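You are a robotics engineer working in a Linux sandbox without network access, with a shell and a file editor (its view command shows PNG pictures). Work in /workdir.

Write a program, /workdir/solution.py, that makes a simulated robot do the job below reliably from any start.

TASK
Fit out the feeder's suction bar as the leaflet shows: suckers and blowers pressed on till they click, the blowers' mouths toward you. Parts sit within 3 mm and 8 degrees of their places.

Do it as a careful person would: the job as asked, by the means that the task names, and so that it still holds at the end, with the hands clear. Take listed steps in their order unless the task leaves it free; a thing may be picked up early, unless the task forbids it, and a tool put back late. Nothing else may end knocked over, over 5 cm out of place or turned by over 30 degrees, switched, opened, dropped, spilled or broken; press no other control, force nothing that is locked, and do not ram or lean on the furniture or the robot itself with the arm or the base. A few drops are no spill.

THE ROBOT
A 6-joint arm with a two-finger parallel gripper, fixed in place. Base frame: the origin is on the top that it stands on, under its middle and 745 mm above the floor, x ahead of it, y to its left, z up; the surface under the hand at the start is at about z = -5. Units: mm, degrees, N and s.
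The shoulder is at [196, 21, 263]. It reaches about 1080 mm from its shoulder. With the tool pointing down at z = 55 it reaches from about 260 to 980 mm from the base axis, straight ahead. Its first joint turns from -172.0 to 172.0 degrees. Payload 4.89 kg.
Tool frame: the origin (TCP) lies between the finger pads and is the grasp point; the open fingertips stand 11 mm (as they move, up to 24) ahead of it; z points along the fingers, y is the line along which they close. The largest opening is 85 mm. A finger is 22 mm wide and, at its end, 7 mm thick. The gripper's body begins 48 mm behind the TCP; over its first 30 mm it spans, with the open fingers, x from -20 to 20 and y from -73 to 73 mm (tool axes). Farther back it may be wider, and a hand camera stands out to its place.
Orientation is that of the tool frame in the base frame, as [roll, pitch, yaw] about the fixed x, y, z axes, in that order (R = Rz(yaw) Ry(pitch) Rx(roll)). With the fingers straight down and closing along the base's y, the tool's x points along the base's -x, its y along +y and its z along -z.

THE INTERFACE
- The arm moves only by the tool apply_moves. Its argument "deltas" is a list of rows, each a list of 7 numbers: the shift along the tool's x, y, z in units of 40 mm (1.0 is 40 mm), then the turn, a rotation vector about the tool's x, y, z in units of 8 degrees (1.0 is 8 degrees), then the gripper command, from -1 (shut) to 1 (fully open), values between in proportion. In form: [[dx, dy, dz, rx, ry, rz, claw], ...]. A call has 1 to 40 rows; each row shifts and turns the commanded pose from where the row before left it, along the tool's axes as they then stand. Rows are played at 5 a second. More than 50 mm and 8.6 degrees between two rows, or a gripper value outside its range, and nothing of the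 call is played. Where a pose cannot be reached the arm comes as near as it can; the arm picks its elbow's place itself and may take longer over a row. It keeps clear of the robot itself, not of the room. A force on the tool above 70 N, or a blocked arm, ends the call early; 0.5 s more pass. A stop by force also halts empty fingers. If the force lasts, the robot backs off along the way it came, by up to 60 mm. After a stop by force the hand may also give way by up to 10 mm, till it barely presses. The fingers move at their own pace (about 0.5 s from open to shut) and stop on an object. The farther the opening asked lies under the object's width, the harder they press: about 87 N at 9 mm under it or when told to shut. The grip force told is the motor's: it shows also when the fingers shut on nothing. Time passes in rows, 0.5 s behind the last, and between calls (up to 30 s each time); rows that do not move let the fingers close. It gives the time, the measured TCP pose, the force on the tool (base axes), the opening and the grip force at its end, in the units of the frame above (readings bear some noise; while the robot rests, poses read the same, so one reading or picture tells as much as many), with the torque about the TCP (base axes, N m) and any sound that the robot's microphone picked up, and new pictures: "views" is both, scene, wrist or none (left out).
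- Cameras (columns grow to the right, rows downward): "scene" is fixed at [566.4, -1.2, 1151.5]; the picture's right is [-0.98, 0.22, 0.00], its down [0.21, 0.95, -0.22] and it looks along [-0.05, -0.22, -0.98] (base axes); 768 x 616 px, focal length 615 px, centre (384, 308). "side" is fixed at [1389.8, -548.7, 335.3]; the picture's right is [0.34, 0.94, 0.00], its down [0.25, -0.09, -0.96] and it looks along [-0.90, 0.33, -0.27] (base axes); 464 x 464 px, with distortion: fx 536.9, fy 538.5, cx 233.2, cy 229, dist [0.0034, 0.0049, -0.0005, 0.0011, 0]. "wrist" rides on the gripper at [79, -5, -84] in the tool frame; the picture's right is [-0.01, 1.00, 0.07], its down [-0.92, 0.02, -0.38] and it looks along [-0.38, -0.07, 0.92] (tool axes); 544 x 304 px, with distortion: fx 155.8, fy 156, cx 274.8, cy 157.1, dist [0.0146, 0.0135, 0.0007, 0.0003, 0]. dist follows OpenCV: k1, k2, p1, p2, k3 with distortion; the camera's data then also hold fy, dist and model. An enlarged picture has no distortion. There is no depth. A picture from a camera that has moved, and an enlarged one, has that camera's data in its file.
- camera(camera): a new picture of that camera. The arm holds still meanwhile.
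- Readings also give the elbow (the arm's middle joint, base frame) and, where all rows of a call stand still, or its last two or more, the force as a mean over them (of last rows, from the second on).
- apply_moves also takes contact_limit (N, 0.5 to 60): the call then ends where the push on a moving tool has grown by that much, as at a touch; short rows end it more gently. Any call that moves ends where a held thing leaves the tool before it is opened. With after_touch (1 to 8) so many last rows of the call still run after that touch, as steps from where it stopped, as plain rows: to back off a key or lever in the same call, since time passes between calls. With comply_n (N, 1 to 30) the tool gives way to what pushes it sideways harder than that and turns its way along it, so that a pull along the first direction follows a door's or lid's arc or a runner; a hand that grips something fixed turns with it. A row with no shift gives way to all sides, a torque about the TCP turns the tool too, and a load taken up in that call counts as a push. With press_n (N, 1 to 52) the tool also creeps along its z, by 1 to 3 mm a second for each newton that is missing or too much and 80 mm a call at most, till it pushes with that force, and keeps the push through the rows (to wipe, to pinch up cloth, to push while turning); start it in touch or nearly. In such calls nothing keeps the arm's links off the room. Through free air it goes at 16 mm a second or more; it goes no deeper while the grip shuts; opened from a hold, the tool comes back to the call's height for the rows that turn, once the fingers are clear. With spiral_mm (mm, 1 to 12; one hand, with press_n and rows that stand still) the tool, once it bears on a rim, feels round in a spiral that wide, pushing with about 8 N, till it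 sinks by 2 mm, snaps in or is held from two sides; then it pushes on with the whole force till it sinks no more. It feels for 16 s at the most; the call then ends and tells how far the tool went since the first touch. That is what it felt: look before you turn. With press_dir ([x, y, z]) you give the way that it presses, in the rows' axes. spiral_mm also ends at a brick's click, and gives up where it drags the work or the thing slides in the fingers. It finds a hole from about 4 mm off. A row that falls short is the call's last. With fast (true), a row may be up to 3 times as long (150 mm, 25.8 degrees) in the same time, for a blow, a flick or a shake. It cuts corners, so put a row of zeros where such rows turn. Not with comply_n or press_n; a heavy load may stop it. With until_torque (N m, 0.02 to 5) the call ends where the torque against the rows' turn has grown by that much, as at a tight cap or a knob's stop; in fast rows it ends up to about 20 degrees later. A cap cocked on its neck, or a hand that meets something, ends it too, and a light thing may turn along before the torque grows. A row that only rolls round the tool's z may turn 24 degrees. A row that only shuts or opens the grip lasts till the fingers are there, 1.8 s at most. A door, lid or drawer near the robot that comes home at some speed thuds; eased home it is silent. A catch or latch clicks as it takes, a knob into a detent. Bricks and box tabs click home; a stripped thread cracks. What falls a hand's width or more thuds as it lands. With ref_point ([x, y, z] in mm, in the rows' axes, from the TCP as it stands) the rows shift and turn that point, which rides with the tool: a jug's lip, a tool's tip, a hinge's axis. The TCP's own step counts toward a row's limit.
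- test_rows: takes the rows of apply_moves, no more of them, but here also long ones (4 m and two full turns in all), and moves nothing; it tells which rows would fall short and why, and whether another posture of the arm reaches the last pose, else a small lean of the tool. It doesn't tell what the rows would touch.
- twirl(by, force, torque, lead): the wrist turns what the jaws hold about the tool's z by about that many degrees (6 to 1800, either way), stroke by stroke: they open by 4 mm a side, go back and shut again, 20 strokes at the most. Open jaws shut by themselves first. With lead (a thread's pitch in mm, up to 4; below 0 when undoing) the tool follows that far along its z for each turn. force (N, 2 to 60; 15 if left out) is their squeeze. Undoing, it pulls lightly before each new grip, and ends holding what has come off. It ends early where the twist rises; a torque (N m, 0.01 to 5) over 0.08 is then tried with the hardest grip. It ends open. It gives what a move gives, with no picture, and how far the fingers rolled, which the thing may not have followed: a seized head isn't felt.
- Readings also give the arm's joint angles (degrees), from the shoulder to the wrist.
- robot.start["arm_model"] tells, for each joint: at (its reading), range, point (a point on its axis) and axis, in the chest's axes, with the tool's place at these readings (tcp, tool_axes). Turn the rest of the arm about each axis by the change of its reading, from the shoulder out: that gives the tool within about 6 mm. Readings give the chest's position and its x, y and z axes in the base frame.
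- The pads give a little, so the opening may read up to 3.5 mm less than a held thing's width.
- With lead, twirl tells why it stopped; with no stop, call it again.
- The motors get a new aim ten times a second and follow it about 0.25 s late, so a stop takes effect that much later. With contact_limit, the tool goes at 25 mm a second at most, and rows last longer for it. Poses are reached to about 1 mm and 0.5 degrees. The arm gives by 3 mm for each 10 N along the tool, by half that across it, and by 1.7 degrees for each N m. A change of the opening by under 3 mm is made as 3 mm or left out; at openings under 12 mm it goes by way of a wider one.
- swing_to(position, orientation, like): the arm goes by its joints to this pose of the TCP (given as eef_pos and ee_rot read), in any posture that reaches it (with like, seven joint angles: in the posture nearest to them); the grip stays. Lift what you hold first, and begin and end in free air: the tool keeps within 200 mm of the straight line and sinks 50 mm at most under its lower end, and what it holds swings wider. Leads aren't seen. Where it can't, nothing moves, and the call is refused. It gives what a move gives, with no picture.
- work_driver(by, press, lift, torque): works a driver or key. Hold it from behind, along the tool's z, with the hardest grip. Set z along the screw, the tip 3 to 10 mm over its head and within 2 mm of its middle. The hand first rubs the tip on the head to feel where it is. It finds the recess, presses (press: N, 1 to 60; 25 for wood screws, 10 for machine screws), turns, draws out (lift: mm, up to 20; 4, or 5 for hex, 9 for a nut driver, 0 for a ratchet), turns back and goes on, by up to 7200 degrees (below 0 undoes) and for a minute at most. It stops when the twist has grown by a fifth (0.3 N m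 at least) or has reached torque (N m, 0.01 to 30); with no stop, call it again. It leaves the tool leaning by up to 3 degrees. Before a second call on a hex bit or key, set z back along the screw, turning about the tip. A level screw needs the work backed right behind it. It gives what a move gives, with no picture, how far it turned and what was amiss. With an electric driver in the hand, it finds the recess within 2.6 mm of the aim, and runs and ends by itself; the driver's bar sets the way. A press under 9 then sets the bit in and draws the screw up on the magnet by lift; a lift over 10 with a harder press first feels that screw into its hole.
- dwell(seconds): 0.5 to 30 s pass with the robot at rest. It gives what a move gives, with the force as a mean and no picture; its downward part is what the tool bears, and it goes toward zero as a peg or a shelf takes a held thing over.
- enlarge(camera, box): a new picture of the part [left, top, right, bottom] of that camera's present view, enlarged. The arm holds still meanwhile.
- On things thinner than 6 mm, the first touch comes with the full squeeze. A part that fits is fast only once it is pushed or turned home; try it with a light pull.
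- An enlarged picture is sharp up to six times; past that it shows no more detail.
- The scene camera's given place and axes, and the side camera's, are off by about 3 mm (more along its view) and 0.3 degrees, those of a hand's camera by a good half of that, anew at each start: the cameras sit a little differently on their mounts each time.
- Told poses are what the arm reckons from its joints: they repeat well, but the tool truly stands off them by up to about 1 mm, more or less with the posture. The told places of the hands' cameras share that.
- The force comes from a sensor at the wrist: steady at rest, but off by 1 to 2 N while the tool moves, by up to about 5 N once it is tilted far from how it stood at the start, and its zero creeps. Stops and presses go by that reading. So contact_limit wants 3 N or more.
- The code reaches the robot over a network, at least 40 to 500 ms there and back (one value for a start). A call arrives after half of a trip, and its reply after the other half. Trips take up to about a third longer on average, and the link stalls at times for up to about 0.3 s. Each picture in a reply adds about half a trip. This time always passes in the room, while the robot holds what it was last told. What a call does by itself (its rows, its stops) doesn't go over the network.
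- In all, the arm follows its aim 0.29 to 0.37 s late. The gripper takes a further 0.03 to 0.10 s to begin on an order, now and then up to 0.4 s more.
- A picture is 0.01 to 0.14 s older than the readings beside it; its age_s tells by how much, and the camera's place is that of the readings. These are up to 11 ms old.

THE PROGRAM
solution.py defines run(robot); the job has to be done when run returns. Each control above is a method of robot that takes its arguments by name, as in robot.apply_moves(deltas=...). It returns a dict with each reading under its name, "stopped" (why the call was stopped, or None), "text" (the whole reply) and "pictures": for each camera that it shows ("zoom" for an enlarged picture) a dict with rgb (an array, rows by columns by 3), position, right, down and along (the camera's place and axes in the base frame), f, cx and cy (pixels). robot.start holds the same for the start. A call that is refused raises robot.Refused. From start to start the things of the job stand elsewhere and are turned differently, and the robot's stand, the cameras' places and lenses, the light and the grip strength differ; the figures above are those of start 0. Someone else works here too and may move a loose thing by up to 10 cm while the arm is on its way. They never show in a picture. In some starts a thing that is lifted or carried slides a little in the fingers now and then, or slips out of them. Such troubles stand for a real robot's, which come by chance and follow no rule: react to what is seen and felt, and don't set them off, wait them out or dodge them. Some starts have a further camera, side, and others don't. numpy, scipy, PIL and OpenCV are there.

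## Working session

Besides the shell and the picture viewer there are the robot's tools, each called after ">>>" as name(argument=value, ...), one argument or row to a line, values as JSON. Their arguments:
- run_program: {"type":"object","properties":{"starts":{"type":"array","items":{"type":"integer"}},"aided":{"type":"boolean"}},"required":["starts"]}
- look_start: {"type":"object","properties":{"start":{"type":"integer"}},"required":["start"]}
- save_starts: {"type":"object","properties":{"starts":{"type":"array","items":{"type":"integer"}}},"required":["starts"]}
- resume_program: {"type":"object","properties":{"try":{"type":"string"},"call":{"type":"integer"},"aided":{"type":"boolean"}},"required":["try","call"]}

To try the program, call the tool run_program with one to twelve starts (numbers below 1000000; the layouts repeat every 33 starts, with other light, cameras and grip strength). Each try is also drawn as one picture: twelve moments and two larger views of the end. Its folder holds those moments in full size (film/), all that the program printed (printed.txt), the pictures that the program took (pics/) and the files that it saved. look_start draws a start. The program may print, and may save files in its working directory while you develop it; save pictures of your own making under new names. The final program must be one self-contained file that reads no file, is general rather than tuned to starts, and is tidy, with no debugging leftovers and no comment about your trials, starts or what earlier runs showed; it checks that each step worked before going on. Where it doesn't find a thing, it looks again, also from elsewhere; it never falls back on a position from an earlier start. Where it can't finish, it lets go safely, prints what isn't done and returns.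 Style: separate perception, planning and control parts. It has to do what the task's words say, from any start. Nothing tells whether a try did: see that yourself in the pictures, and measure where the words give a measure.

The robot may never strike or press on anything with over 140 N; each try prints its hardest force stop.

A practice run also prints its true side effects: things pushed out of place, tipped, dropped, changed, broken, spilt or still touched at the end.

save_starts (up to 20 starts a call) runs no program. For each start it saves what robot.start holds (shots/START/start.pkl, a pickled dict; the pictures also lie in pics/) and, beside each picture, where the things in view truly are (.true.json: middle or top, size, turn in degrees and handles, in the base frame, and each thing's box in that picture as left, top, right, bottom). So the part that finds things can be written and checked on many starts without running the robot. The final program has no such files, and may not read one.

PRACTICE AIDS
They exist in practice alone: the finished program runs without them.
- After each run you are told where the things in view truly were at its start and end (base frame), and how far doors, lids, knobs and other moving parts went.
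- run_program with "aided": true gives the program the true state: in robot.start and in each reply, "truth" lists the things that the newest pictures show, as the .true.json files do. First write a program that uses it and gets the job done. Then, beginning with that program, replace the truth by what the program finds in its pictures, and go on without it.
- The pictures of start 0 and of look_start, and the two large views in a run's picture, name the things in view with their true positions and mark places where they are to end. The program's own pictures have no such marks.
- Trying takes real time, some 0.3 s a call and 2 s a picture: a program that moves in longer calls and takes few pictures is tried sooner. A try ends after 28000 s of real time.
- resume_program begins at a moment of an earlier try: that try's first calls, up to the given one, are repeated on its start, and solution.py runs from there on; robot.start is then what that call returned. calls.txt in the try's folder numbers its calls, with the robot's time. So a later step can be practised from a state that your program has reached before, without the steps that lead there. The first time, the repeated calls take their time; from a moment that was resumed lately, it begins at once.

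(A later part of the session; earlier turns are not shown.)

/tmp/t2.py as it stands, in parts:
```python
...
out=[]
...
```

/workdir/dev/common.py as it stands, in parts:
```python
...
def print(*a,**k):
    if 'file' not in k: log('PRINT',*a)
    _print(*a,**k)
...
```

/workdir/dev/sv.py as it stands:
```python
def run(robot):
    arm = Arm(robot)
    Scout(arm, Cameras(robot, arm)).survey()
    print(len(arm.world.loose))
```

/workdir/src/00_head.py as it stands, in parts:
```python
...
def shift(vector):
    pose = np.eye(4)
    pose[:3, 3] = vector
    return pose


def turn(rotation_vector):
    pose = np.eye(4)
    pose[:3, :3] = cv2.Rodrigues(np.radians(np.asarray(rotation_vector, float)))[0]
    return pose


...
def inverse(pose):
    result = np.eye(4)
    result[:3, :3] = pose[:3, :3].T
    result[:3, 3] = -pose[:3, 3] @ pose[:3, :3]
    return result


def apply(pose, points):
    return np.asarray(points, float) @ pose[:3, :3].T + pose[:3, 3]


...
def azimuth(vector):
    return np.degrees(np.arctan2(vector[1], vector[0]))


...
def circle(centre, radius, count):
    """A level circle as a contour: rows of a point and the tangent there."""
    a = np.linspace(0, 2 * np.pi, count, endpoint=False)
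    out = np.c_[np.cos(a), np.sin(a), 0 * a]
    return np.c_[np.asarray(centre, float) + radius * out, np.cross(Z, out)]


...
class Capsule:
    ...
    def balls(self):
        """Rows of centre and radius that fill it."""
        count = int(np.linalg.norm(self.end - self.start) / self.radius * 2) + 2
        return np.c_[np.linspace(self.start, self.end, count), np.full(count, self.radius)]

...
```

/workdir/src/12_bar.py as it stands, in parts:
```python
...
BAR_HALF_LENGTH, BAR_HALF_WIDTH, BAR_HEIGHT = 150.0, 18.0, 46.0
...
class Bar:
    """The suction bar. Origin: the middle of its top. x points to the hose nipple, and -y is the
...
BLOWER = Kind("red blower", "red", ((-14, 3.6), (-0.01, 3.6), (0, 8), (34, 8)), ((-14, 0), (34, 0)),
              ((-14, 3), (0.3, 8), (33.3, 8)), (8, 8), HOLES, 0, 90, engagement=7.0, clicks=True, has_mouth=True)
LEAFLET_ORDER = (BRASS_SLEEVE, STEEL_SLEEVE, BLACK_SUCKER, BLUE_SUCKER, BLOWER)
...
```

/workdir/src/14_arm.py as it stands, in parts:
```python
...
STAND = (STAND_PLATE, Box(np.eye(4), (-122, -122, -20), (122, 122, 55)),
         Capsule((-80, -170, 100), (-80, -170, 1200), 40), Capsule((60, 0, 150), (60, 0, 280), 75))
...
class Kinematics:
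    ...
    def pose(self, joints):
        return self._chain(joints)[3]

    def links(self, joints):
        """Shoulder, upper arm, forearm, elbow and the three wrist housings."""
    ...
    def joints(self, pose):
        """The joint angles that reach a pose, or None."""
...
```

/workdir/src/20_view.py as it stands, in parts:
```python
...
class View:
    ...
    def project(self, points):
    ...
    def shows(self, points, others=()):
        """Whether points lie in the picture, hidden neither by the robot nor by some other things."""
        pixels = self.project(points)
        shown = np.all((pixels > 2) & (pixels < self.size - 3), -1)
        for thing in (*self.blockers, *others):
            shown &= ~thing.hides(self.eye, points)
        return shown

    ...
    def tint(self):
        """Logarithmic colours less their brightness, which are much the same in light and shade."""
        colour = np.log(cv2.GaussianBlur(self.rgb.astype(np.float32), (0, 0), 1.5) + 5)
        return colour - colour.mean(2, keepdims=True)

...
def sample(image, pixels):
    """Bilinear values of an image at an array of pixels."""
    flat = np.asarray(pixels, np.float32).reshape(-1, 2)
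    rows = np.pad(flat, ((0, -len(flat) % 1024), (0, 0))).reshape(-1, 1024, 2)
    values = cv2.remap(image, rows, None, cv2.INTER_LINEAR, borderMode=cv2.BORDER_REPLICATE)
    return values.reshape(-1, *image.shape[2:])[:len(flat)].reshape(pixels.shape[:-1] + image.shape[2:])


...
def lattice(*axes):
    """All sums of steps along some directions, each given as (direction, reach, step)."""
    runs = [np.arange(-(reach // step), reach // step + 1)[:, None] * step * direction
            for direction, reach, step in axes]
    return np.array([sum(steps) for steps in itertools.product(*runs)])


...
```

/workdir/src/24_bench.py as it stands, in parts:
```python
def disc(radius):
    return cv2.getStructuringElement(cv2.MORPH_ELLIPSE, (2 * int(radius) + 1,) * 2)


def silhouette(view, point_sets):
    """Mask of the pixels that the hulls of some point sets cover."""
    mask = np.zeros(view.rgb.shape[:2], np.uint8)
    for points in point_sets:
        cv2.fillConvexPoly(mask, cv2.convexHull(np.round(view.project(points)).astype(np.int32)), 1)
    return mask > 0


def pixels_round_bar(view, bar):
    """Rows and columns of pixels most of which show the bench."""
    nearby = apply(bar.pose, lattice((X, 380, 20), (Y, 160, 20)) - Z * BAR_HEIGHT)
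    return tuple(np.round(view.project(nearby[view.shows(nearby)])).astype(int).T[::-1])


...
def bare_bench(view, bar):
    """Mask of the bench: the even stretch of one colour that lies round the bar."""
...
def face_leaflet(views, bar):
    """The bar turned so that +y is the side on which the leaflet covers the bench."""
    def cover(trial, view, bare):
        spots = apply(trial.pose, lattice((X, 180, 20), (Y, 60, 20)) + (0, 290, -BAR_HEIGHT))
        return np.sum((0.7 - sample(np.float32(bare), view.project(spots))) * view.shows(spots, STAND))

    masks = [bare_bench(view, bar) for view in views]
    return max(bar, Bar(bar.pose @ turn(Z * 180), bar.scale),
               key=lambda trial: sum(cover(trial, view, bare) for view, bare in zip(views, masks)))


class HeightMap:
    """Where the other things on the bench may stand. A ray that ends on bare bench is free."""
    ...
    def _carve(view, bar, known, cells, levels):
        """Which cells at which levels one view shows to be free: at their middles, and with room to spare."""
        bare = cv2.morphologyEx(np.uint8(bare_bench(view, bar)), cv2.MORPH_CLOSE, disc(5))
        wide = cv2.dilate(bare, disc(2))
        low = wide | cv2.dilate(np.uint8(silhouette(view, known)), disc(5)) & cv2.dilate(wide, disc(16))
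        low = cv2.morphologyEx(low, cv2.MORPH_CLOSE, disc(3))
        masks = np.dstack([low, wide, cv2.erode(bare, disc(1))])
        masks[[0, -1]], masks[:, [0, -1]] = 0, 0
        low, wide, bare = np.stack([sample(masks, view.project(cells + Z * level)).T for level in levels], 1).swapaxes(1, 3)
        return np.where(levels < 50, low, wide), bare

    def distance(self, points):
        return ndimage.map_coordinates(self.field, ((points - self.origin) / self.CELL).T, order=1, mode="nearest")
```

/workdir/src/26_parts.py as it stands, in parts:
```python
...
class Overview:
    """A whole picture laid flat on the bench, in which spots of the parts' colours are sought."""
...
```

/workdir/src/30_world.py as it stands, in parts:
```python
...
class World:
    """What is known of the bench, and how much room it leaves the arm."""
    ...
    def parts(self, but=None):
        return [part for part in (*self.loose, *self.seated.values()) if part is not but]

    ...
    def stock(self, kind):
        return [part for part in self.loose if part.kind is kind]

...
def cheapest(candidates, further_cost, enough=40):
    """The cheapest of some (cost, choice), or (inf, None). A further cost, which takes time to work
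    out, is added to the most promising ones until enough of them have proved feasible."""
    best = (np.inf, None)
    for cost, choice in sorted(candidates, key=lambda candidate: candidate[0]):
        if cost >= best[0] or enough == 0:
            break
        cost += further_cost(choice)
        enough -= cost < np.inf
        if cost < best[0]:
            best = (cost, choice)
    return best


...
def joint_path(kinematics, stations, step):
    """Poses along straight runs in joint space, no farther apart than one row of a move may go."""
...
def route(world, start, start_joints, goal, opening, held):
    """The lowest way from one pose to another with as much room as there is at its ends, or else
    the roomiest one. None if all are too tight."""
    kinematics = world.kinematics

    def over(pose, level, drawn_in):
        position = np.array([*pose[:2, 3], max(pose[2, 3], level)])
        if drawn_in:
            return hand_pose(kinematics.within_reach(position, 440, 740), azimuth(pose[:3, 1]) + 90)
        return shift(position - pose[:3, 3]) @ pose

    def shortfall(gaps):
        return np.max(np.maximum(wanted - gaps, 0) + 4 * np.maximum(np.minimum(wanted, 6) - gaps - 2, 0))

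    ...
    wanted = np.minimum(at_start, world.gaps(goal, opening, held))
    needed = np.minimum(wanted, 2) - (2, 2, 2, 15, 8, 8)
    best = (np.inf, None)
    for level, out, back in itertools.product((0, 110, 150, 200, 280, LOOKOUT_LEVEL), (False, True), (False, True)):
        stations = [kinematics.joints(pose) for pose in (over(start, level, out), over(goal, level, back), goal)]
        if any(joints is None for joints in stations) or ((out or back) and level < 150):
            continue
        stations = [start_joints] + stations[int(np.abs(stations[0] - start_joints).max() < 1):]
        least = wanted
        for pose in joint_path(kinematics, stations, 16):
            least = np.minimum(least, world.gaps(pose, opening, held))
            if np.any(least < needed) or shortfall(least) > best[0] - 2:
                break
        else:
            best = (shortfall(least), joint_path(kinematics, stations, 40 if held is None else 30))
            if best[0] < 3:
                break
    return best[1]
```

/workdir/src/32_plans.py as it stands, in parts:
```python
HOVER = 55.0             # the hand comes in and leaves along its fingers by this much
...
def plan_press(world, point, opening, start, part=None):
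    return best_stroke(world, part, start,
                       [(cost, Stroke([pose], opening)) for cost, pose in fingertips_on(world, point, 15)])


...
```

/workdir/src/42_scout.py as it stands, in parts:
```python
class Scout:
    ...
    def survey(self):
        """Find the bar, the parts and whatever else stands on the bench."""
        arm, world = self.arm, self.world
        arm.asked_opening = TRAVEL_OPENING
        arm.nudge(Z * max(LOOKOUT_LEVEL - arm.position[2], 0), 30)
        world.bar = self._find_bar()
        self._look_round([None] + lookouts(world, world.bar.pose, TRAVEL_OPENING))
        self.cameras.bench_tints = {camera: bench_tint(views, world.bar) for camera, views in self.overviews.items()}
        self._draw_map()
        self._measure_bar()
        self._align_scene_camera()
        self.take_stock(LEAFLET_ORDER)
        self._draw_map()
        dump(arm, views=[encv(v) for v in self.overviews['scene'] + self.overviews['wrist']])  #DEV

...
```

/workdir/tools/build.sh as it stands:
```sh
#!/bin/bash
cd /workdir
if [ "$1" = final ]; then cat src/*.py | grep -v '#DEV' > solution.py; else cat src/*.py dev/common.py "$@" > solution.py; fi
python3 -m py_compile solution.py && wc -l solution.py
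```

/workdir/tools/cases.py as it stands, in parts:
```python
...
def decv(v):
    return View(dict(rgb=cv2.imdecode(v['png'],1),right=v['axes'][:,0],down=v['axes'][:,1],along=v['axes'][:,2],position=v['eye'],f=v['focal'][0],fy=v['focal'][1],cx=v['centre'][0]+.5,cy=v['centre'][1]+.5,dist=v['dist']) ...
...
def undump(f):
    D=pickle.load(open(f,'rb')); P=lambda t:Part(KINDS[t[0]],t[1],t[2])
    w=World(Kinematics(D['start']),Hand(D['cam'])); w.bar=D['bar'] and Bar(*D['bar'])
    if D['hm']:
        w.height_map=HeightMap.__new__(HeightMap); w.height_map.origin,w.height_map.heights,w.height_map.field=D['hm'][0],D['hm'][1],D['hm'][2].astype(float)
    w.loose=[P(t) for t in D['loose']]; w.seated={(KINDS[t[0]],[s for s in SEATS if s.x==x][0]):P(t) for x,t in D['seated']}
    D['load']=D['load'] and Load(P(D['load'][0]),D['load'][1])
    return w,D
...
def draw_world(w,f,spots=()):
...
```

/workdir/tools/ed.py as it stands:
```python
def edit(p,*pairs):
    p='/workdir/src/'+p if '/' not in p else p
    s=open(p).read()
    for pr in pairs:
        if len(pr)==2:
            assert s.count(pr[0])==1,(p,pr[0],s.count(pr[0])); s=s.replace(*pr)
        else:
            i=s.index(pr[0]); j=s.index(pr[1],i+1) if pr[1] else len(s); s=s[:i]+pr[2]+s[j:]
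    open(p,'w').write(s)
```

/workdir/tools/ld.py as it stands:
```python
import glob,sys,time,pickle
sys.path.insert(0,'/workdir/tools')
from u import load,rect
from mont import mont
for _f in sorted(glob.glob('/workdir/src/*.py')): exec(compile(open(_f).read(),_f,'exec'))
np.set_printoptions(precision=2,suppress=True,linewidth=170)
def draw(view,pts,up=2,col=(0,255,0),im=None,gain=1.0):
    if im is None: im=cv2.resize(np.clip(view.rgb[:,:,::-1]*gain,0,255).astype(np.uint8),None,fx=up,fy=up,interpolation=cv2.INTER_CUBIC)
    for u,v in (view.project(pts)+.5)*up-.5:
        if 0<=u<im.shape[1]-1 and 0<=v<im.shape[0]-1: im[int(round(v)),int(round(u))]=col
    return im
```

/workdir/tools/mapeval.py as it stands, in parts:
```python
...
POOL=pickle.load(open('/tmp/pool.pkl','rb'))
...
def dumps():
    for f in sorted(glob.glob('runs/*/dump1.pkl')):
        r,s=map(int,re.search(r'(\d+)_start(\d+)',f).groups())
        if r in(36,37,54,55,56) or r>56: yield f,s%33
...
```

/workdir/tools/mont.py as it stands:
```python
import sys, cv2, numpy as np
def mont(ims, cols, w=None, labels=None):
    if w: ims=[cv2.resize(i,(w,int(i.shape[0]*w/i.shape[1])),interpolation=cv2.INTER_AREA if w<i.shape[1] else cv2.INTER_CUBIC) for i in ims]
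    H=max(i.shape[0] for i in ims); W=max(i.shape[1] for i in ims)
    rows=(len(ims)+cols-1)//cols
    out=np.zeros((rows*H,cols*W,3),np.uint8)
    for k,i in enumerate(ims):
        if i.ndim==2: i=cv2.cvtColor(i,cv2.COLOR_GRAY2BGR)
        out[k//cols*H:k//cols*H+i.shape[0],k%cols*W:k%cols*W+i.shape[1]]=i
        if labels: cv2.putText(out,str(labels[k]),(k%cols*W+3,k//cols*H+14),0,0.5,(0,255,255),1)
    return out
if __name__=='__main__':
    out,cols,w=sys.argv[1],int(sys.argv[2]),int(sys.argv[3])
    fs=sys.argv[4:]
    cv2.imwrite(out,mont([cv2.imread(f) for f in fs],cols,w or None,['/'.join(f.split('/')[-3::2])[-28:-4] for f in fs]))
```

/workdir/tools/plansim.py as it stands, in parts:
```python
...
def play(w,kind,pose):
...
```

```bash
cd /workdir; export OMP_NUM_THREADS=1; cat > tools/nominal.py <<'E'
import sys
args=sys.argv[1:]; sys.argv=['x','0','1','up']
__name__='x'
exec(open('/workdir/tools/mapeval.py').read())
exec(open('/workdir/tools/plansim.py').read().split('\n',2)[2])
from scipy.spatial import cKDTree
def dense(t):
    a,b,h=t['size']; n=t['name']
    ring=lambda rx,ry,zs,x0=0:[(x0+rx*np.cos(q),ry*np.sin(q),z) for z in zs for q in np.arange(0,6.2,0.2)]
    Zs=lambda a,b:np.linspace(a,b,int((b-a)/10)+2)
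    if n=='spray bottle': p=ring(50,29,Zs(0,150),5)+ring(18,18,Zs(150,235),5)+[(x,y,z) for x in range(-55,41,8) for y in(-12,12) for z in(240,255,270)]
    elif 'bottle' in n: p=ring(a/2,b/2,Zs(0,h*.74))+ring(a*.35,a*.35,[h*.82])+ring(a*.17,a*.17,Zs(h*.8,h))
    elif 'can' in n or 'flask' in n: p=ring(a/2,b/2,Zs(0,h))
    elif 'carton' in n: p=[(x*a/2,y*b/2,z) for x in np.linspace(-1,1,12) for y in np.linspace(-1,1,10) for z in Zs(0,h)]
    elif 'corner' in n: p=[(x*a/2,y*b/2,z) for s in np.linspace(-1,1,12) for x,y in((s,1),(1,s)) for z in Zs(0,h)]
    elif 'dabber' in n: p=ring(14,14,Zs(0,h))+ring(28,28,Zs(0,35))
    else: return np.zeros((0,3))
    return apply(shift(np.array(t['centre'])-Z*h/2)@turn(Z*t['yaw']),np.array(p,float))
route0=route
def sim(fl):
    global route
    f,l=fl; w,D=undump(f)
    if 'views' not in D: return
    if 'old' not in args: w.height_map=HeightMap([decv(v) for v in D['views']],w.bar,w.parts(),w.kinematics.root)
    tree=cKDTree(np.vstack([dense(t) for t in POOL.get(l,{}).values()]+[[9e3,0,0]])); C=[]
    def route(w,a,j,b,op,held):
        r=route0(w,a,j,b,op,held)
        if r:
            js=[j]+[w.kinematics.joints(p) for p in r]; js=[q for q in js if q is not None]; c=[]
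            for q in [x for u,v in zip(js,js[1:]) for x in np.linspace(u,v,4)]:
                B=w.hand.balls(op); B=np.vstack([np.c_[apply(w.kinematics.pose(q),B[:,:3]),B[:,3]]]+[k.balls() for k in w.kinematics.links(q)[2:]])
                c.append((tree.query(B[:,:3])[0]-B[:,3]).min())
            C.append((min(c),min(c[0],c[-1])))
        return r
    t0=time.process_time(); out=[]; pose=D['pose']
    for k in LEAFLET_ORDER:
        for _ in range(2):
            r=play(w,k,pose); out.append(k.colour[:3]+':'+'/'.join(r) if r[-1]!='ok' or (len(r)>1 and not k.has_mouth) else str(len(r)))
            if w.seated:
                p=list(w.seated.values())[-1]; s=plan_press(w,p.top,20,pose,p)
                if s: pose=s.poses[0]@shift(-Z*HOVER)
    print(f.split('/')[1],'L%d'%l,' '.join(out),'clear',np.minimum(np.min(C,0),999),'%.0fs'%(time.process_time()-t0),flush=True)
sel=[d for d in dumps() if any(a in d[0] for a in args)]
k=int(os.environ['K'])
for d in sel[k::2]: sim(d)
E
sed -i '1s/.*/import sys,os/' tools/nominal.py; cat > tools/nom.sh <<'E'
export OMP_NUM_THREADS=1; cd /workdir
K=0 python3 tools/nominal.py "$@" > /tmp/n0 2>&1 & K=1 python3 tools/nominal.py "$@" > /tmp/n1 2>&1; wait; sort /tmp/n0 /tmp/n1
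E
time bash tools/nom.sh 056 055_start85 055_start83 055_start100 055_start43
```

```text
055_start100 L1 1 1 1 1 1 1 1 1 2 3 clear [ 99. 121.] 58s
055_start43 L10 1 1 1 1 1 1 1 1 2 3 clear [44. 44.] 73s
055_start83 L17 1 1 1 1 1 1 1 1 1 3 clear [67. 68.] 39s
055_start85 L19 1 1 1 1 1 1 1 1 3 3 clear [ 6. 13.] 68s
056_start132 L0 1 1 1 1 1 1 1 1 2 3 clear [60. 62.] 41s
056_start134 L2 1 1 1 1 1 1 1 1 2 3 clear [20. 20.] 57s
056_start138 L6 1 1 1 1 1 1 1 1 2 3 clear [54. 54.] 47s
056_start144 L12 1 1 1 1 1 1 1 1 2 3 clear [68. 68.] 42s
056_start145 L13 1 1 1 1 1 1 1 1 2 red:NO GRASP clear [999. 999.] 38s
056_start151 L19 1 1 1 1 1 1 1 1 3 3 clear [ 6. 12.] 60s
056_start165 L0 1 1 1 1 1 1 1 1 2 3 clear [42. 49.] 44s
056_start171 L6 1 1 1 1 1 1 1 1 2 3 clear [51. 51.] 42s
056_start177 L12 1 1 1 1 1 1 1 1 2 3 clear [71. 71.] 40s
056_start184 L19 1 1 1 1 1 1 1 1 3 3 clear [21. 30.] 56s
056_start217 L19 1 1 1 1 1 1 1 1 3 3 clear [10. 15.] 58s
056_start250 L19 1 1 1 1 1 1 1 1 2 red:NO GRASP clear [ 8. 14.] 39s
real	7m36.540s
user	13m50.291s
sys	0m1.469s
```

```bash
cd /workdir; bash tools/nom.sh old 056_start145 056_start250; export OMP_NUM_THREADS=1; cat > /tmp/a.py <<'E'
__name__='x'
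exec(open('/workdir/tools/mapeval.py').read())
for s in(145,250):
    w,D=undump('runs/056_start%d/dump1.pkl'%s)
    print([(p.middle,round(p.tilt),round(azimuth(p.axis))) for p in w.stock(BLOWER)])
    draw_world(w,'/tmp/w%da.png'%s)
    w.height_map=HeightMap([decv(v) for v in D['views']],w.bar,w.parts(),w.kinematics.root); draw_world(w,'/tmp/w%db.png'%s)
E
python3 /tmp/a.py;  python3 tools/mont.py /tmp/m.png 2 700 /tmp/w145?.png /tmp/w250?.png
```

```text
056_start145 L13 1 1 1 1 1 1 1 1 2 red:NO GRASP clear [999. 999.] 31s
056_start250 L19 1 1 1 1 1 1 1 1 2 red:NO GRASP clear [13. 16.] 38s
[(array([ 138., -362.,    3.]), 90, 4), (array([-117., -398.,    3.]), 90, 117)]
[(array([ 486., -143.,    4.]), 90, -43), (array([ 564., -247.,    4.]), 90, 94)]
```

View /tmp/m.png

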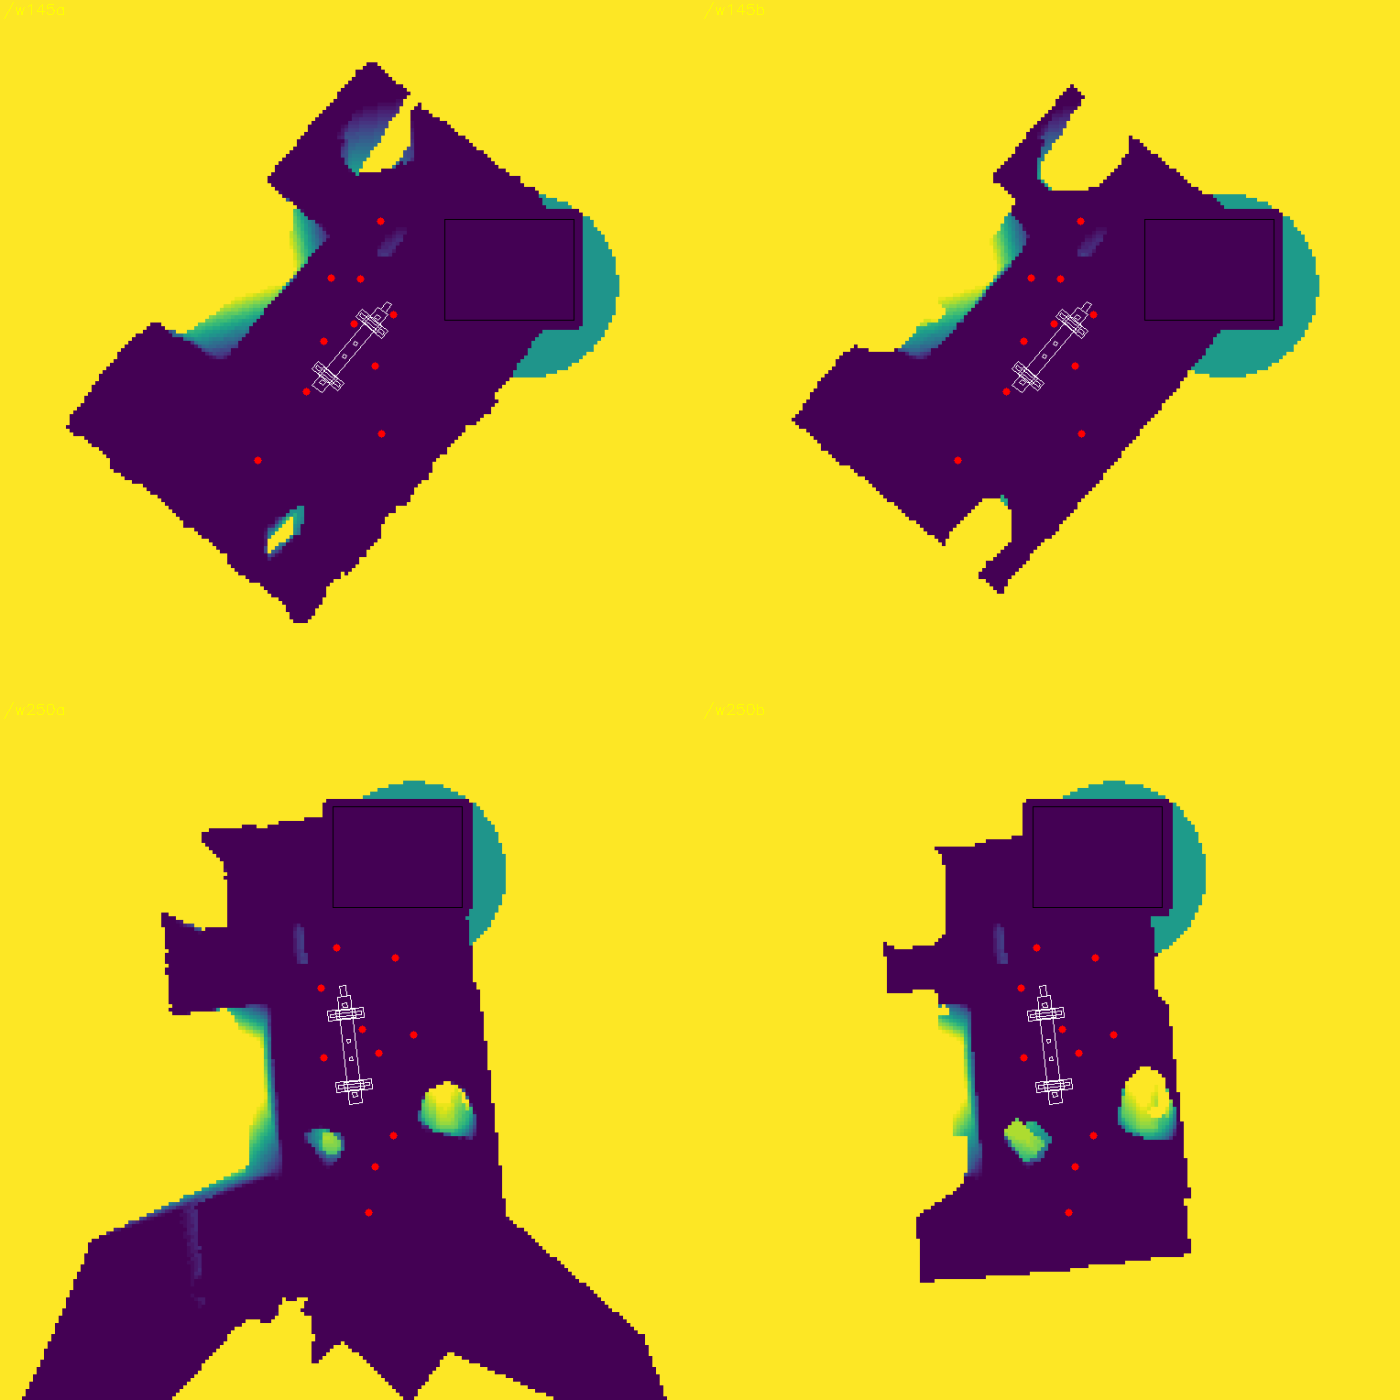

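```bash
cd /workdir; export OMP_NUM_THREADS=1; cat > /tmp/e.py <<'E'
exec(open('/workdir/tools/ed.py').read())
edit('30_world.py',('''    """The lowest way from one pose to another with as much room as there is at its ends, or else
    the roomiest one. None if all are too tight."""''','''    """The lowest way from one pose to another with as much room as there is at its ends, and more
    toward other things in between, or else the roomiest one. None if all are too tight."""'''),
("    def shortfall(gaps):","    best = (np.inf, None)\n    for level",'''    def shortfall(pose):
        gaps, wanted = world.gaps(pose, opening, held), at_ends.copy()
        away = min(np.linalg.norm((pose - end)[:2, 3]) for end in (start, goal))
        wanted[World.THINGS] = min(wanted[World.THINGS] + 0.25 * away, World.AMPLE[World.THINGS])
        if np.any(gaps < np.minimum(at_ends, 2) - (2, 2, 2, 15, 8, 8)):
            return np.inf
        return np.max(np.maximum(wanted - gaps, 0) + 4 * np.maximum(np.minimum(wanted, 6) - gaps - 2, 0))

    at_start = world.gaps(start, opening, held) if kinematics.joints(start) is not None else World.AMPLE
    at_ends = np.minimum(at_start, world.gaps(goal, opening, held))
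'''),
("        least = wanted\n","            if best[0] < 3:",'''        worst = 0.0
        for pose in joint_path(kinematics, stations, 16):
            worst = max(worst, shortfall(pose))
            if worst >= best[0] - 2:
                break
        else:
            best = (worst, joint_path(kinematics, stations, 40 if held is None else 30))
'''))
E
python3 /tmp/e.py; sed -n '/^def route/,$p' src/30_world.py; time bash tools/nom.sh 056_start151 056_start165 056_start134 056_start217 054_start69 054_start7 055_start79 055_start80 055_start81 055_start82 055_start84
```

```text
def route(world, start, start_joints, goal, opening, held):
    """The lowest way from one pose to another with as much room as there is at its ends, and more
    toward other things in between, or else the roomiest one. None if all are too tight."""
    kinematics = world.kinematics

    def over(pose, level, drawn_in):
        position = np.array([*pose[:2, 3], max(pose[2, 3], level)])
        if drawn_in:
            return hand_pose(kinematics.within_reach(position, 440, 740), azimuth(pose[:3, 1]) + 90)
        return shift(position - pose[:3, 3]) @ pose

    def shortfall(pose):
        gaps, wanted = world.gaps(pose, opening, held), at_ends.copy()
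        away = min(np.linalg.norm((pose - end)[:2, 3]) for end in (start, goal))
        wanted[World.THINGS] = min(wanted[World.THINGS] + 0.25 * away, World.AMPLE[World.THINGS])
        if np.any(gaps < np.minimum(at_ends, 2) - (2, 2, 2, 15, 8, 8)):
            return np.inf
        return np.max(np.maximum(wanted - gaps, 0) + 4 * np.maximum(np.minimum(wanted, 6) - gaps - 2, 0))

    at_start = world.gaps(start, opening, held) if kinematics.joints(start) is not None else World.AMPLE
    at_ends = np.minimum(at_start, world.gaps(goal, opening, held))
    best = (np.inf, None)
    for level, out, back in itertools.product((0, 110, 150, 200, 280, LOOKOUT_LEVEL), (False, True), (False, True)):
        stations = [kinematics.joints(pose) for pose in (over(start, level, out), over(goal, level, back), goal)]
        if any(joints is None for joints in stations) or ((out or back) and level < 150):
            continue
        stations = [start_joints] + stations[int(np.abs(stations[0] - start_joints).max() < 1):]
        worst = 0.0
        for pose in joint_path(kinematics, stations, 16):
            worst = max(worst, shortfall(pose))
            if worst >= best[0] - 2:
                break
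        else:
            best = (worst, joint_path(kinematics, stations, 40 if held is None else 30))
            if best[0] < 3:
                break
    return best[1]


054_start69 L3 1 1 1 1 1 1 1 1 2 3 clear [999. 999.] 49s
054_start70 L4 1 1 1 1 1 1 1 1 2 3 clear [999. 999.] 37s
054_start71 L5 1 1 1 1 1 1 1 1 2 3 clear [999. 999.] 50s
054_start72 L6 1 1 1 1 1 1 1 1 2 3 clear [52. 52.] 54s
054_start73 L7 1 1 1 1 1 1 1 1 3 3 clear [999. 999.] 47s
054_start74 L8 1 1 1 1 1 1 1 1 2 3 clear [999. 999.] 42s
054_start75 L9 1 1 1 1 1 1 1 1 2 3 clear [999. 999.] 41s
054_start76 L10 1 1 1 1 1 1 1 1 2 3 clear [47. 47.] 69s
054_start77 L11 1 1 1 1 1 1 1 1 2 2 clear [999. 999.] 46s
054_start78 L12 1 1 1 1 1 1 1 1 2 3 clear [72. 85.] 46s
055_start79 L13 1 1 1 1 1 1 1 1 2 3 clear [999. 999.] 39s
055_start80 L14 1 1 1 1 1 1 1 1 2 3 clear [999. 999.] 41s
055_start81 L15 1 1 1 1 1 1 1 1 2 3 clear [999. 999.] 59s
055_start82 L16 1 1 1 1 1 1 1 1 2 3 clear [999. 999.] 37s
055_start84 L18 1 1 1 1 1 1 1 1 2 3 clear [999. 999.] 50s
056_start134 L2 1 1 1 1 1 1 1 1 2 3 clear [20. 20.] 58s
056_start151 L19 1 1 1 1 1 1 1 1 3 3 clear [12. 12.] 68s
056_start165 L0 1 1 1 1 1 1 1 1 2 3 clear [42. 49.] 48s
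056_start217 L19 1 1 1 1 1 1 1 1 3 3 clear [13. 15.] 66s
real	9m1.138s
user	16m21.785s
sys	0m1.524s
```

```bash
cd /workdir; export OMP_NUM_THREADS=1; cat > /tmp/e.py <<'E'
exec(open('/workdir/tools/ed.py').read())
edit('24_bench.py',('''        """Which cells at which levels one view shows to be free: at their middles, and with room to spare."""''',"    def distance(self",'''        """Which cells one view shows to be free at each level, and which surely so.

        A ray toward the bar or a part counts only low down, since something may hide them.
        """
        bare = cv2.morphologyEx(np.uint8(bare_bench(view, bar)), cv2.MORPH_CLOSE, disc(5))
        narrow, wide = cv2.erode(bare, disc(1)), cv2.dilate(bare, disc(2))
        explained = cv2.dilate(silhouette(view, known), disc(5)) & cv2.dilate(wide, disc(16))
        masks = np.dstack([narrow, wide, cv2.morphologyEx(wide | explained, cv2.MORPH_CLOSE, disc(3))])
        masks[[0, -1]], masks[:, [0, -1]] = 0, 0
        seen = np.stack([sample(masks, view.project(cells + Z * level)) for level in levels], 2)
        return np.where(levels < 50, seen[..., 2], seen[..., 1]), seen[..., 0]

'''),("""astype(np.int32)), 1)
    return mask > 0""","""astype(np.int32)), 1)
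    return mask"""))
E
python3 /tmp/e.py; grep -n "silhouette(" src/*.py; cat > /tmp/a.py <<'E'
__name__='x'
exec(open('/workdir/tools/mapeval.py').read())
R=[]
for f,l in dumps():
    w,D=undump(f)
    if 'views' not in D: continue
    vs=[decv(v) for v in D['views']]; vs=[vs[0],vs[len(vs)//2]]
    c=[]
    for t in (w.bar,Bar(w.bar.pose@turn(Z*180),w.bar.scale)):
        spots = apply(t.pose, lattice((X, 180, 20), (Y, 60, 20)) + (0, 290, -BAR_HEIGHT))
        c.append(sum(np.sum((0.7 - sample(np.float32(bare_bench(v,w.bar)), v.project(spots))) * v.shows(spots, STAND)) for v in vs))
    R.append('%d:%.0f/%.0f'%(l,*c))
print(' '.join(R))
E
python3 /tmp/a.py;  python3 tools/mapeval.py | tail -1
```

```text
src/24_bench.py:5:def silhouette(view, point_sets):
src/24_bench.py:84:        explained = cv2.dilate(silhouette(view, known), disc(5)) & cv2.dilate(wide, disc(16))
src/26_parts.py:44:        unexplained = 1 - cv2.dilate(np.uint8(silhouette(self.view, shapes)), disc(2))
src/26_parts.py:84:    covered = np.uint8(silhouette(view, [apply(part.frame, piece) for piece in convex_pieces(part.kind)]))
1:130/-19 2:93/-53 3:185/-75 6:111/-31 5:150/-67 7:103/-44 10:127/-50 11:126/-50 14:121/-61 15:158/-30 1:161/-24 2:185/-48 10:127/-50 0:126/-79 3:184/-67 4:120/-72 5:141/-71 6:128/-26 7:36/-40 8:171/-62 9:123/-37 10:166/-40 11:156/-77 12:142/-80 1:170/-5 2:93/48 3:158/-77 10:127/-50 12:142/-80 13:132/-67 14:87/-80 15:160/-58 16:81/-61 17:95/-72 18:167/-70 19:170/-37 0:90/-74 2:96/-47 6:147/-42 12:158/-77 13:156/-53 19:140/-35 0:114/-79 6:103/-39 12:150/-80 19:174/-26 19:112/-21 19:163/-39
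vol 8.6 bad 189
```

```bash
cd /workdir; export OMP_NUM_THREADS=1; sed -i 's/np.uint8(silhouette(self.view, shapes))/silhouette(self.view, shapes)/; s/covered = np.uint8(silhouette(view, \(.*\)))$/covered = silhouette(view, \1)/' src/26_parts.py; grep -n "silhouette(" src/26*; grep -n "bare_bench" src/*; cat > /tmp/a.py <<'E'
__name__='x'
exec(open('/workdir/tools/mapeval.py').read())
n=0
for d in('055_start101','054_start73'):
  w,D=undump('runs/%s/dump1.pkl'%d)
  for k in (0,5):
    v=decv(D['views'][k]); im=v.rgb[:,:,::-1].copy(); m=bare_bench(v,w.bar); im[~m]=im[~m]//2+(100,0,100)
    for t in (w.bar,Bar(w.bar.pose@turn(Z*180),w.bar.scale)):
        spots = apply(t.pose, lattice((X, 180, 20), (Y, 60, 20)) + (0, 290, -BAR_HEIGHT))
        for q in v.project(spots[v.shows(spots,STAND)]): cv2.circle(im,tuple(int(x) for x in q),1,(0,0,255),-1)
    cv2.imwrite('/tmp/u%d.png'%n,im); n+=1
E
python3 /tmp/a.py; python3 tools/mont.py /tmp/m.png 4 450 /tmp/u[0-3].png
```

```text
44:        unexplained = 1 - cv2.dilate(silhouette(self.view, shapes), disc(2))
84:    covered = silhouette(view, [apply(part.frame, piece) for piece in convex_pieces(part.kind)])
src/24_bench.py:23:def bare_bench(view, bar):
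src/24_bench.py:45:    masks = [bare_bench(view, bar) for view in views]
src/24_bench.py:82:        bare = cv2.morphologyEx(np.uint8(bare_bench(view, bar)), cv2.MORPH_CLOSE, disc(5))
src/26_parts.py:34:        weight = np.float32(bare_bench(view, bar))
```

View /tmp/m.png

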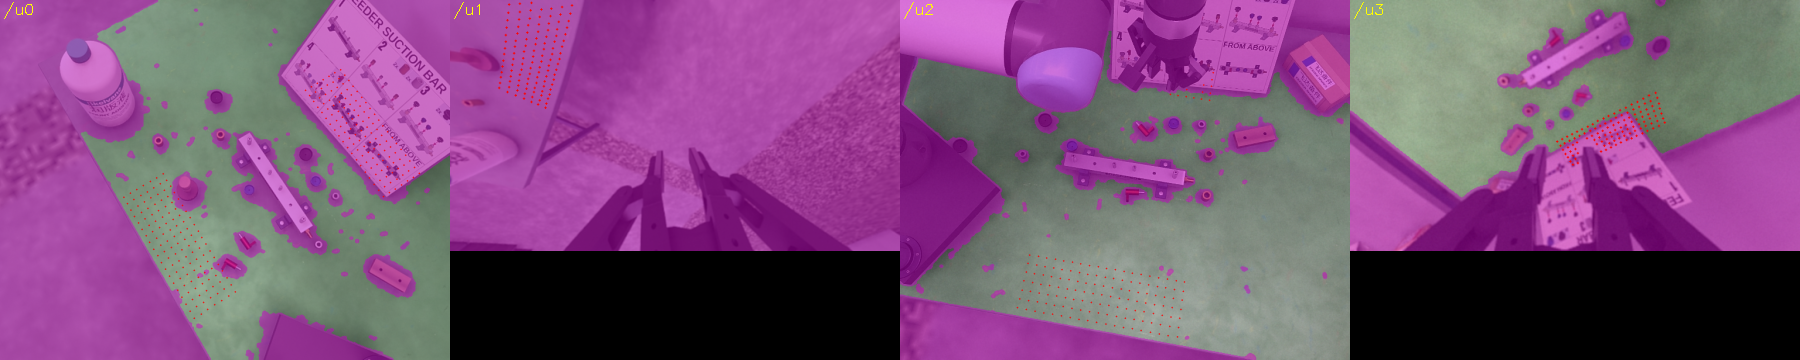

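```bash
cd /workdir; export OMP_NUM_THREADS=1; cat > /tmp/e.py <<'E'
exec(open('/workdir/tools/ed.py').read())
edit('24_bench.py',("    masks = [bare_bench(view, bar) for view in views]","    masks = [bare_bench(copy(view), bar) for view in views]"),
("for view, bare in zip(views, masks)))","for view, bare in zip(views, masks) if bare.any()))"))
edit('42_scout.py',("""        self.cameras.bench_tints =""","""        world.bar = face_leaflet(self.overviews["scene"] + self.overviews["wrist"], world.bar)
        self.cameras.bench_tints ="""))
E
python3 /tmp/e.py; sed -n 22,80p src/26_parts.py; sed -n 110,202p src/42_scout.py; head -30 tools/islands.py; head -20 tools/sv.py
```

```text
class Overview:
    """A whole picture laid flat on the bench, in which spots of the parts' colours are sought."""
    CELL, REACH = 2.0, 760.0

    def __init__(self, view, bar):
        self.view, self.bar = view, bar
        run = np.arange(-self.REACH, self.REACH, self.CELL)
        self.spots = np.dstack([*np.meshgrid(run, run), np.zeros((len(run), len(run)))])
        self.spots += (*bar.centre[:2], bar.bench_level + 14)
        self.pixels = view.project(self.spots)
        weight = np.float32(bare_bench(view, bar))
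        local_colour = ((cv2.blur(view.rgb * weight[..., None], (61, 61)) + 0.01 * view.bench_colour)
                        / (cv2.blur(weight, (61, 61))[..., None] + 0.01))
        self.evidence = colour_evidence(view, local_colour)
        in_picture = np.all((self.pixels > 0) & (self.pixels < view.size - 1), -1)
        self.on_bench = in_picture & (cv2.blur(sample(weight, self.pixels), (45, 45)) > 0.1)

    def sightings(self, kind, known, most=4):
        """Places that may hold a part of this kind besides the known ones, the likeliest first."""
        shapes = [box.corners(2) for box in self.bar.boxes] + [part.points for part in known]
        unexplained = 1 - cv2.dilate(silhouette(self.view, shapes), disc(2))
        evidence = sample(np.float32(self.evidence[kind.colour] * unexplained), self.pixels)
        radius = np.hypot(*np.mgrid[-25:26, -25:26]) * self.CELL
        middle, ring = radius < kind.spread, (radius > 1.4 * kind.spread + 8) & (radius < 1.4 * kind.spread + 18)
        response = cv2.filter2D(evidence, -1, middle / middle.sum() - 1.5 * ring / ring.sum()) * self.on_bench
        peaks = (response > 0.1) & (response == cv2.dilate(response, np.ones((21, 21))))
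        spots = self.spots[peaks][np.argsort(-response[peaks])]
        return spots[self.view.shows(spots)][:most] if len(spots) else spots


def likeliest_spots(leads, most=4):
    """The distinct spots of some (merit, spot), those that came up most often and most clearly first."""
    groups = []
    for merit, spot in leads:
        group = next((group for group in groups if np.linalg.norm(group[1] - spot) < 20), None)
        if group:
            group[0] += merit + 0.1
        else:
            groups.append([merit, spot])
    return [spot for _, spot in sorted(groups, key=lambda group: -group[0])[:most]]


def shown_contour(part, view, others):
    contour = part.contour_from(view.eye)
    return contour[view.shows(apply(part.frame, contour[:, :3]), others)]


def has_colour(view, part, others):
    """Whether the picture's colours fit a part. Metal mirrors its surroundings, so less is asked of it."""
    points = apply(part.frame, shown_contour(part, view, others)[:, :3])
    if len(points) < 12:
        return False
    pixels = view.project(points + 0.2 * (part.middle - points))
    shares = {colour: sample(image, pixels).mean() for colour, image in view.colours.items()}
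    foreign = max(shares[colour] for colour in ("red", "blue", "brass") if colour != part.kind.colour)
    return foreign < 0.3 and shares[part.kind.colour] >= {"steel": 0, "brass": 0.03}.get(part.kind.colour, 0.2)

        """Look for the missing parts of some kinds: from here, from several places high up, then from close by."""
        world, leads = self.world, []
        kinds = sorted(kinds, key=lambda kind: kind.colour == "steel")     # the least telling colour last
        for _ in self._tour([None] + lookouts(world, world.bar.pose, TRAVEL_OPENING)):
            for camera in ("scene", "wrist"):
                leads += self._scan(camera, kinds)
                if not any(map(world.missing, kinds)):
                    return
        for kind in kinds:
            for spot in likeliest_spots([(merit, spot) for merit, other, spot in leads if other is kind]):
                poses = close_viewpoints(world, spot, TRAVEL_OPENING, self.arm.pose) if world.is_vacant(spot) else ()
                for _ in self._tour(pose for pose in poses if world.missing(kind)):
                    self._follow_lead("wrist", kind, spot, self.SURE_FROM_NEAR)

    def search_bar(self, kind):
        """Look along the bar's top for a part that has fallen on it."""
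        world, bar = self.world, self.world.bar
        for middle in apply(bar.frame, lattice((X, 100, 100)) + Z * 10):
            poses = close_viewpoints(world, middle, TRAVEL_OPENING, self.arm.pose)
            for _ in self._tour(pose for pose in poses if world.missing(kind)):
                for spot in middle + lattice((bar.frame[:3, 0], 40, 20)):
                    if world.missing(kind):
                        self._follow_lead("wrist", kind, spot, self.SURE_FROM_AFAR)

    def _scan(self, camera, kinds):
        """Follow the leads in one whole picture. Returns rows of merit, kind and spot."""
        world = self.world
        overview = Overview(self.cameras.look(camera), world.bar)
        return [(self._follow_lead(camera, kind, spot, self.SURE_FROM_AFAR), kind, spot)
                for kind in filter(world.missing, kinds)
                for spot in overview.sightings(kind, world.parts()) if world.missing(kind)]

    def _follow_lead(self, camera, kind, spot, least_merit):
        """Enter the part at a spot if it shows clearly enough. Returns how clearly it does."""
        world = self.world
        refuted = sum(other.kind is kind and other.distance(spot) < 15 for other in self.false_leads)
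        part, merit = find_resting(self.cameras.zoom(camera, spot, 48), kind, spot, world.bar, world.parts())
        log('   lead', camera, kind.colour, spot[:2].round(), 'merit %.2f' % merit, err(part))  #DEV
        if merit > least_merit + 0.08 * refuted and world.is_vacant(part.middle):
            world.loose.append(part)
        return merit

    def forget(self, part):
        self.world.loose.remove(part)
        self.false_leads.append(part)

    def _views_of(self, point, radius, from_here=True):
        """Close views of a point: first from where the hand is, then from two other sides."""
        others = close_viewpoints(self.world, point, TRAVEL_OPENING, self.arm.pose)
        for _ in self._tour(itertools.chain([None] * from_here, others)):
            yield self.cameras.zoom("wrist", point, radius)

    def look_again(self, part, from_here=True):
        """A loose part as the wrist camera shows it now. Its close neighbours are brought up to date too."""
        world = self.world
        for view in self._views_of(part.middle, 48, from_here):
            neighbours = [other for other in world.loose if other is not part and other.distance(part.middle) < 45]
            for old in neighbours + [part]:
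                new, merit = find_resting(view, old.kind, old.middle, world.bar, world.parts(old))
                if merit > self.SURE_FROM_NEAR:
                    world.loose[world.loose.index(old)] = new
            if merit > self.SURE_FROM_NEAR:
                log('   hover', new.middle, 'moved', new.middle - part.middle, 'merit %.2f' % merit, err(new))  #DEV
                return new
        self.forget(part)
        raise Setback("it is not where it was seen")

    def look_at_load(self, seat=None):
        """Measure how the load sits in the hand. Returns how far a seat appears from its known place."""
        arm, world = self.arm, self.world
        expected = arm.load.part.at(arm.pose @ arm.load.part.pose)
        view = self.cameras.zoom("wrist", expected.middle - Z * (20 if seat else 0), 55)
        part, merit = find_held(view, expected, arm.pose, arm.opening)
        log('   load', err(part))  #DEV
        if merit < self.SURE_IN_HAND:
            raise Setback("it does not show in the hand")
        arm.load = Load(part.at(inverse(arm.pose) @ part.pose), arm.load.width)
        return bar_offset(view, world.bar, seat, world.parts() + [part]) if seat else np.zeros(3)

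    def inspect(self, kind, seat, from_here=True):
        """The part of some kind on a seat, or None."""
        world = self.world
        supposed = world.seated.setdefault((kind, seat), Part(kind, world.bar.home(kind, seat), world.bar.scale))
        for view in self._views_of(supposed.middle, 40, from_here):
            part, merit = find_seated(view, kind, seat, world.bar, world.parts(supposed))
            if merit > self.SURE_FROM_NEAR:
                world.seated[kind, seat] = part
                return part
        del world.seated[kind, seat]
        return None


exec(open('tools/ld.py').read()); exec(open('tools/cases.py').read())
for f in sys.argv[1:]:
    w,D=undump(f); h=w.height_map
    lab,n=ndimage.label(h.heights>0,np.ones((3,3))); out=[]
    for i in range(1,n+1):
        m=lab==i
        c=apply(inverse(w.bar.pose),h.origin+np.r_[np.argwhere(m).mean(0)*10,0])
        if m.sum()<400 and h.heights[m].max()>60 and np.linalg.norm(c)<600: out.append((int(m.sum()),int(h.heights[m].min()),int(h.heights[m].max()),c[:2].round().astype(int).tolist()))
    print(f[5:-10],out)
def survey_views(d):
    fs=sorted(glob.glob(d+'/pics/*scene.png'))[2:]+sorted(glob.glob(d+'/pics/*wrist.png'))[1:]
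    return [View(load(f)) for f in fs]
def survey_bar(d):
    D=pickle.load(open(d+'/data.pkl','rb')); p,s=D['bar']; return Bar(p,s)
STARTS=[0,1,2,4,5,6,7,10,12,16]
import json
def truth(i):
    T={}
    for f in glob.glob(f'/workdir/shots/{i}/pics/*.true.json'):
        for t in json.load(open(f))['things']: T[(t['name'],tuple(t['centre']))]=t
    return list(T.values())
def show_map(hm,i=None,up=2):
    im=cv2.applyColorMap(np.clip(hm.heights/330*255,0,255).astype(np.uint8),cv2.COLORMAP_TURBO); im=cv2.resize(im,None,fx=up,fy=up,interpolation=cv2.INTER_NEAREST)
    px=lambda p:tuple(int(v) for v in (((np.array(p[:2])-hm.origin[:2])/10+.5)*up)[::-1])
    cv2.circle(im,px((60,0)),int(22*up),(255,255,255),1)
    for t in truth(i):
        if t['foot_top_z'][1]>50: cv2.putText(im,'%d'%(t['foot_top_z'][1]),px(t['centre']),0,0.4,(255,255,255))
        else: cv2.circle(im,px(t['centre']),1,(255,255,255),-1)
    return im
```

```bash
cd /workdir; export OMP_NUM_THREADS=1; cat > /tmp/a.py <<'E'
__name__='x'
exec(open('/workdir/tools/mapeval.py').read())
for f,l in dumps():
    w,D=undump(f)
    if 'views' not in D or '/03' in f: continue
    vs=[decv(v) for v in D['views']]; h=HeightMap(vs,w.bar,w.parts(),w.kinematics.root)
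    assert np.allclose(face_leaflet(vs,Bar(w.bar.pose@turn(Z*180),w.bar.scale)).pose,w.bar.pose,atol=1e-6)
    lab,n=ndimage.label(h.heights>0,np.ones((3,3))); out=[]
    for i in range(1,n+1):
        m=lab==i; c=h.origin+np.r_[np.argwhere(m).mean(0)*10,0]
        if m.sum()<600 and h.heights[m].max()>30 and np.linalg.norm(c-w.bar.centre)<600 and all(np.linalg.norm((c-t['centre'])[:2])>70 for t in POOL.get(l,{}).values()): out.append((int(m.sum()),int(h.heights[m].max()),apply(inverse(w.bar.pose),c)[:2].round().astype(int).tolist()))
    fr=[]
    for v in [vs[1]]+vs[6:]:
        v=copy(v); v.bench_tint=np.median(v.tint[pixels_round_bar(v,w.bar)],0); o=Overview(v,w.bar)
        S=o.spots[::10,::10].reshape(-1,3); loc=apply(inverse(w.bar.pose),S); ok=(h.distance(S)>10)&v.shows(S,STAND)&(abs(loc[:,0])<480)&(abs(loc[:,1])<230)
        fr.append(o.on_bench[::10,::10].ravel()[ok].mean()*100)
    print(f.split('/')[1][3:],np.array(fr),out)
E
python3 /tmp/a.py
```

```text
_start43 [100. 100.  86.  99.  88.] []
_start66 [ 97. 100.  87.  98.  85.] []
_start69 [ 99. 100.  88. 100.  90.] []
_start70 [99. 98. 88. 99. 86.] [(43, 50, [304, 127])]
_start71 [ 99. 100.  97.  99.  89.] []
_start72 [99. 98. 88. 99. 88.] []
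_start73 [100. 100.  88.  98.  89.] []
_start74 [ 99. 100.  87.  99.  88.] [(52, 70, [294, 124])]
_start75 [98. 99. 86. 98. 91.] []
_start76 [100. 100.  86.  99.  89.] []
_start77 [99. 98. 87. 98. 89.] []
_start78 [ 99.  94.  84. 100.  93.] [(23, 40, [-332, 375])]
_start100 [ 99. 100.  97.  99.  89.] []
_start101 [96. 99. 85. 97. 89.] []
_start102 [99. 99. 87. 99. 89.] []
_start43 [100. 100.  87.  99.  88.] []
_start78 [ 99.  93.  82. 100.  92.] [(244, 260, [-275, 245])]
_start79 [ 97. 100.  86.  99.  89.] [(48, 70, [303, 100])]
_start80 [100.  99.  88.  99.  89.] []
_start81 [100. 100.  87.  98.  91.] []
_start82 [100. 100.  89.  99.  89.] []
_start83 [100. 100.  88.  97.  87.] []
_start84 [ 99. 100.  87.  99.  93.] []
_start85 [99. 99. 88. 97. 85.] []
_start132 [ 99. 100.  87.  98.  86.] []
_start134 [100. 100.  87. 100.  90.] []
_start138 [100.  98.  87.  99.  89.] []
_start144 [100.  99.  84.  99.  92.] []
_start145 [100.  99.  86.  98.  87.] [(36, 60, [297, 102])]
_start151 [100.  99.  87.  97.  84.] []
_start165 [ 99. 100.  87.  98.  86.] []
_start171 [100.  98.  88.  99.  90.] []
_start177 [ 98.  99.  94. 100.  92.] []
_start184 [99. 98. 86. 96. 84.] []
_start217 [ 99. 100.  88.  97.  85.] []
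_start250 [99. 99. 87. 96. 92.] []
```

```bash
cd /workdir; tools/build.sh; cp -r src /tmp/src_bak6; cat tools/ends.py
```

```text
2431 solution.py
```

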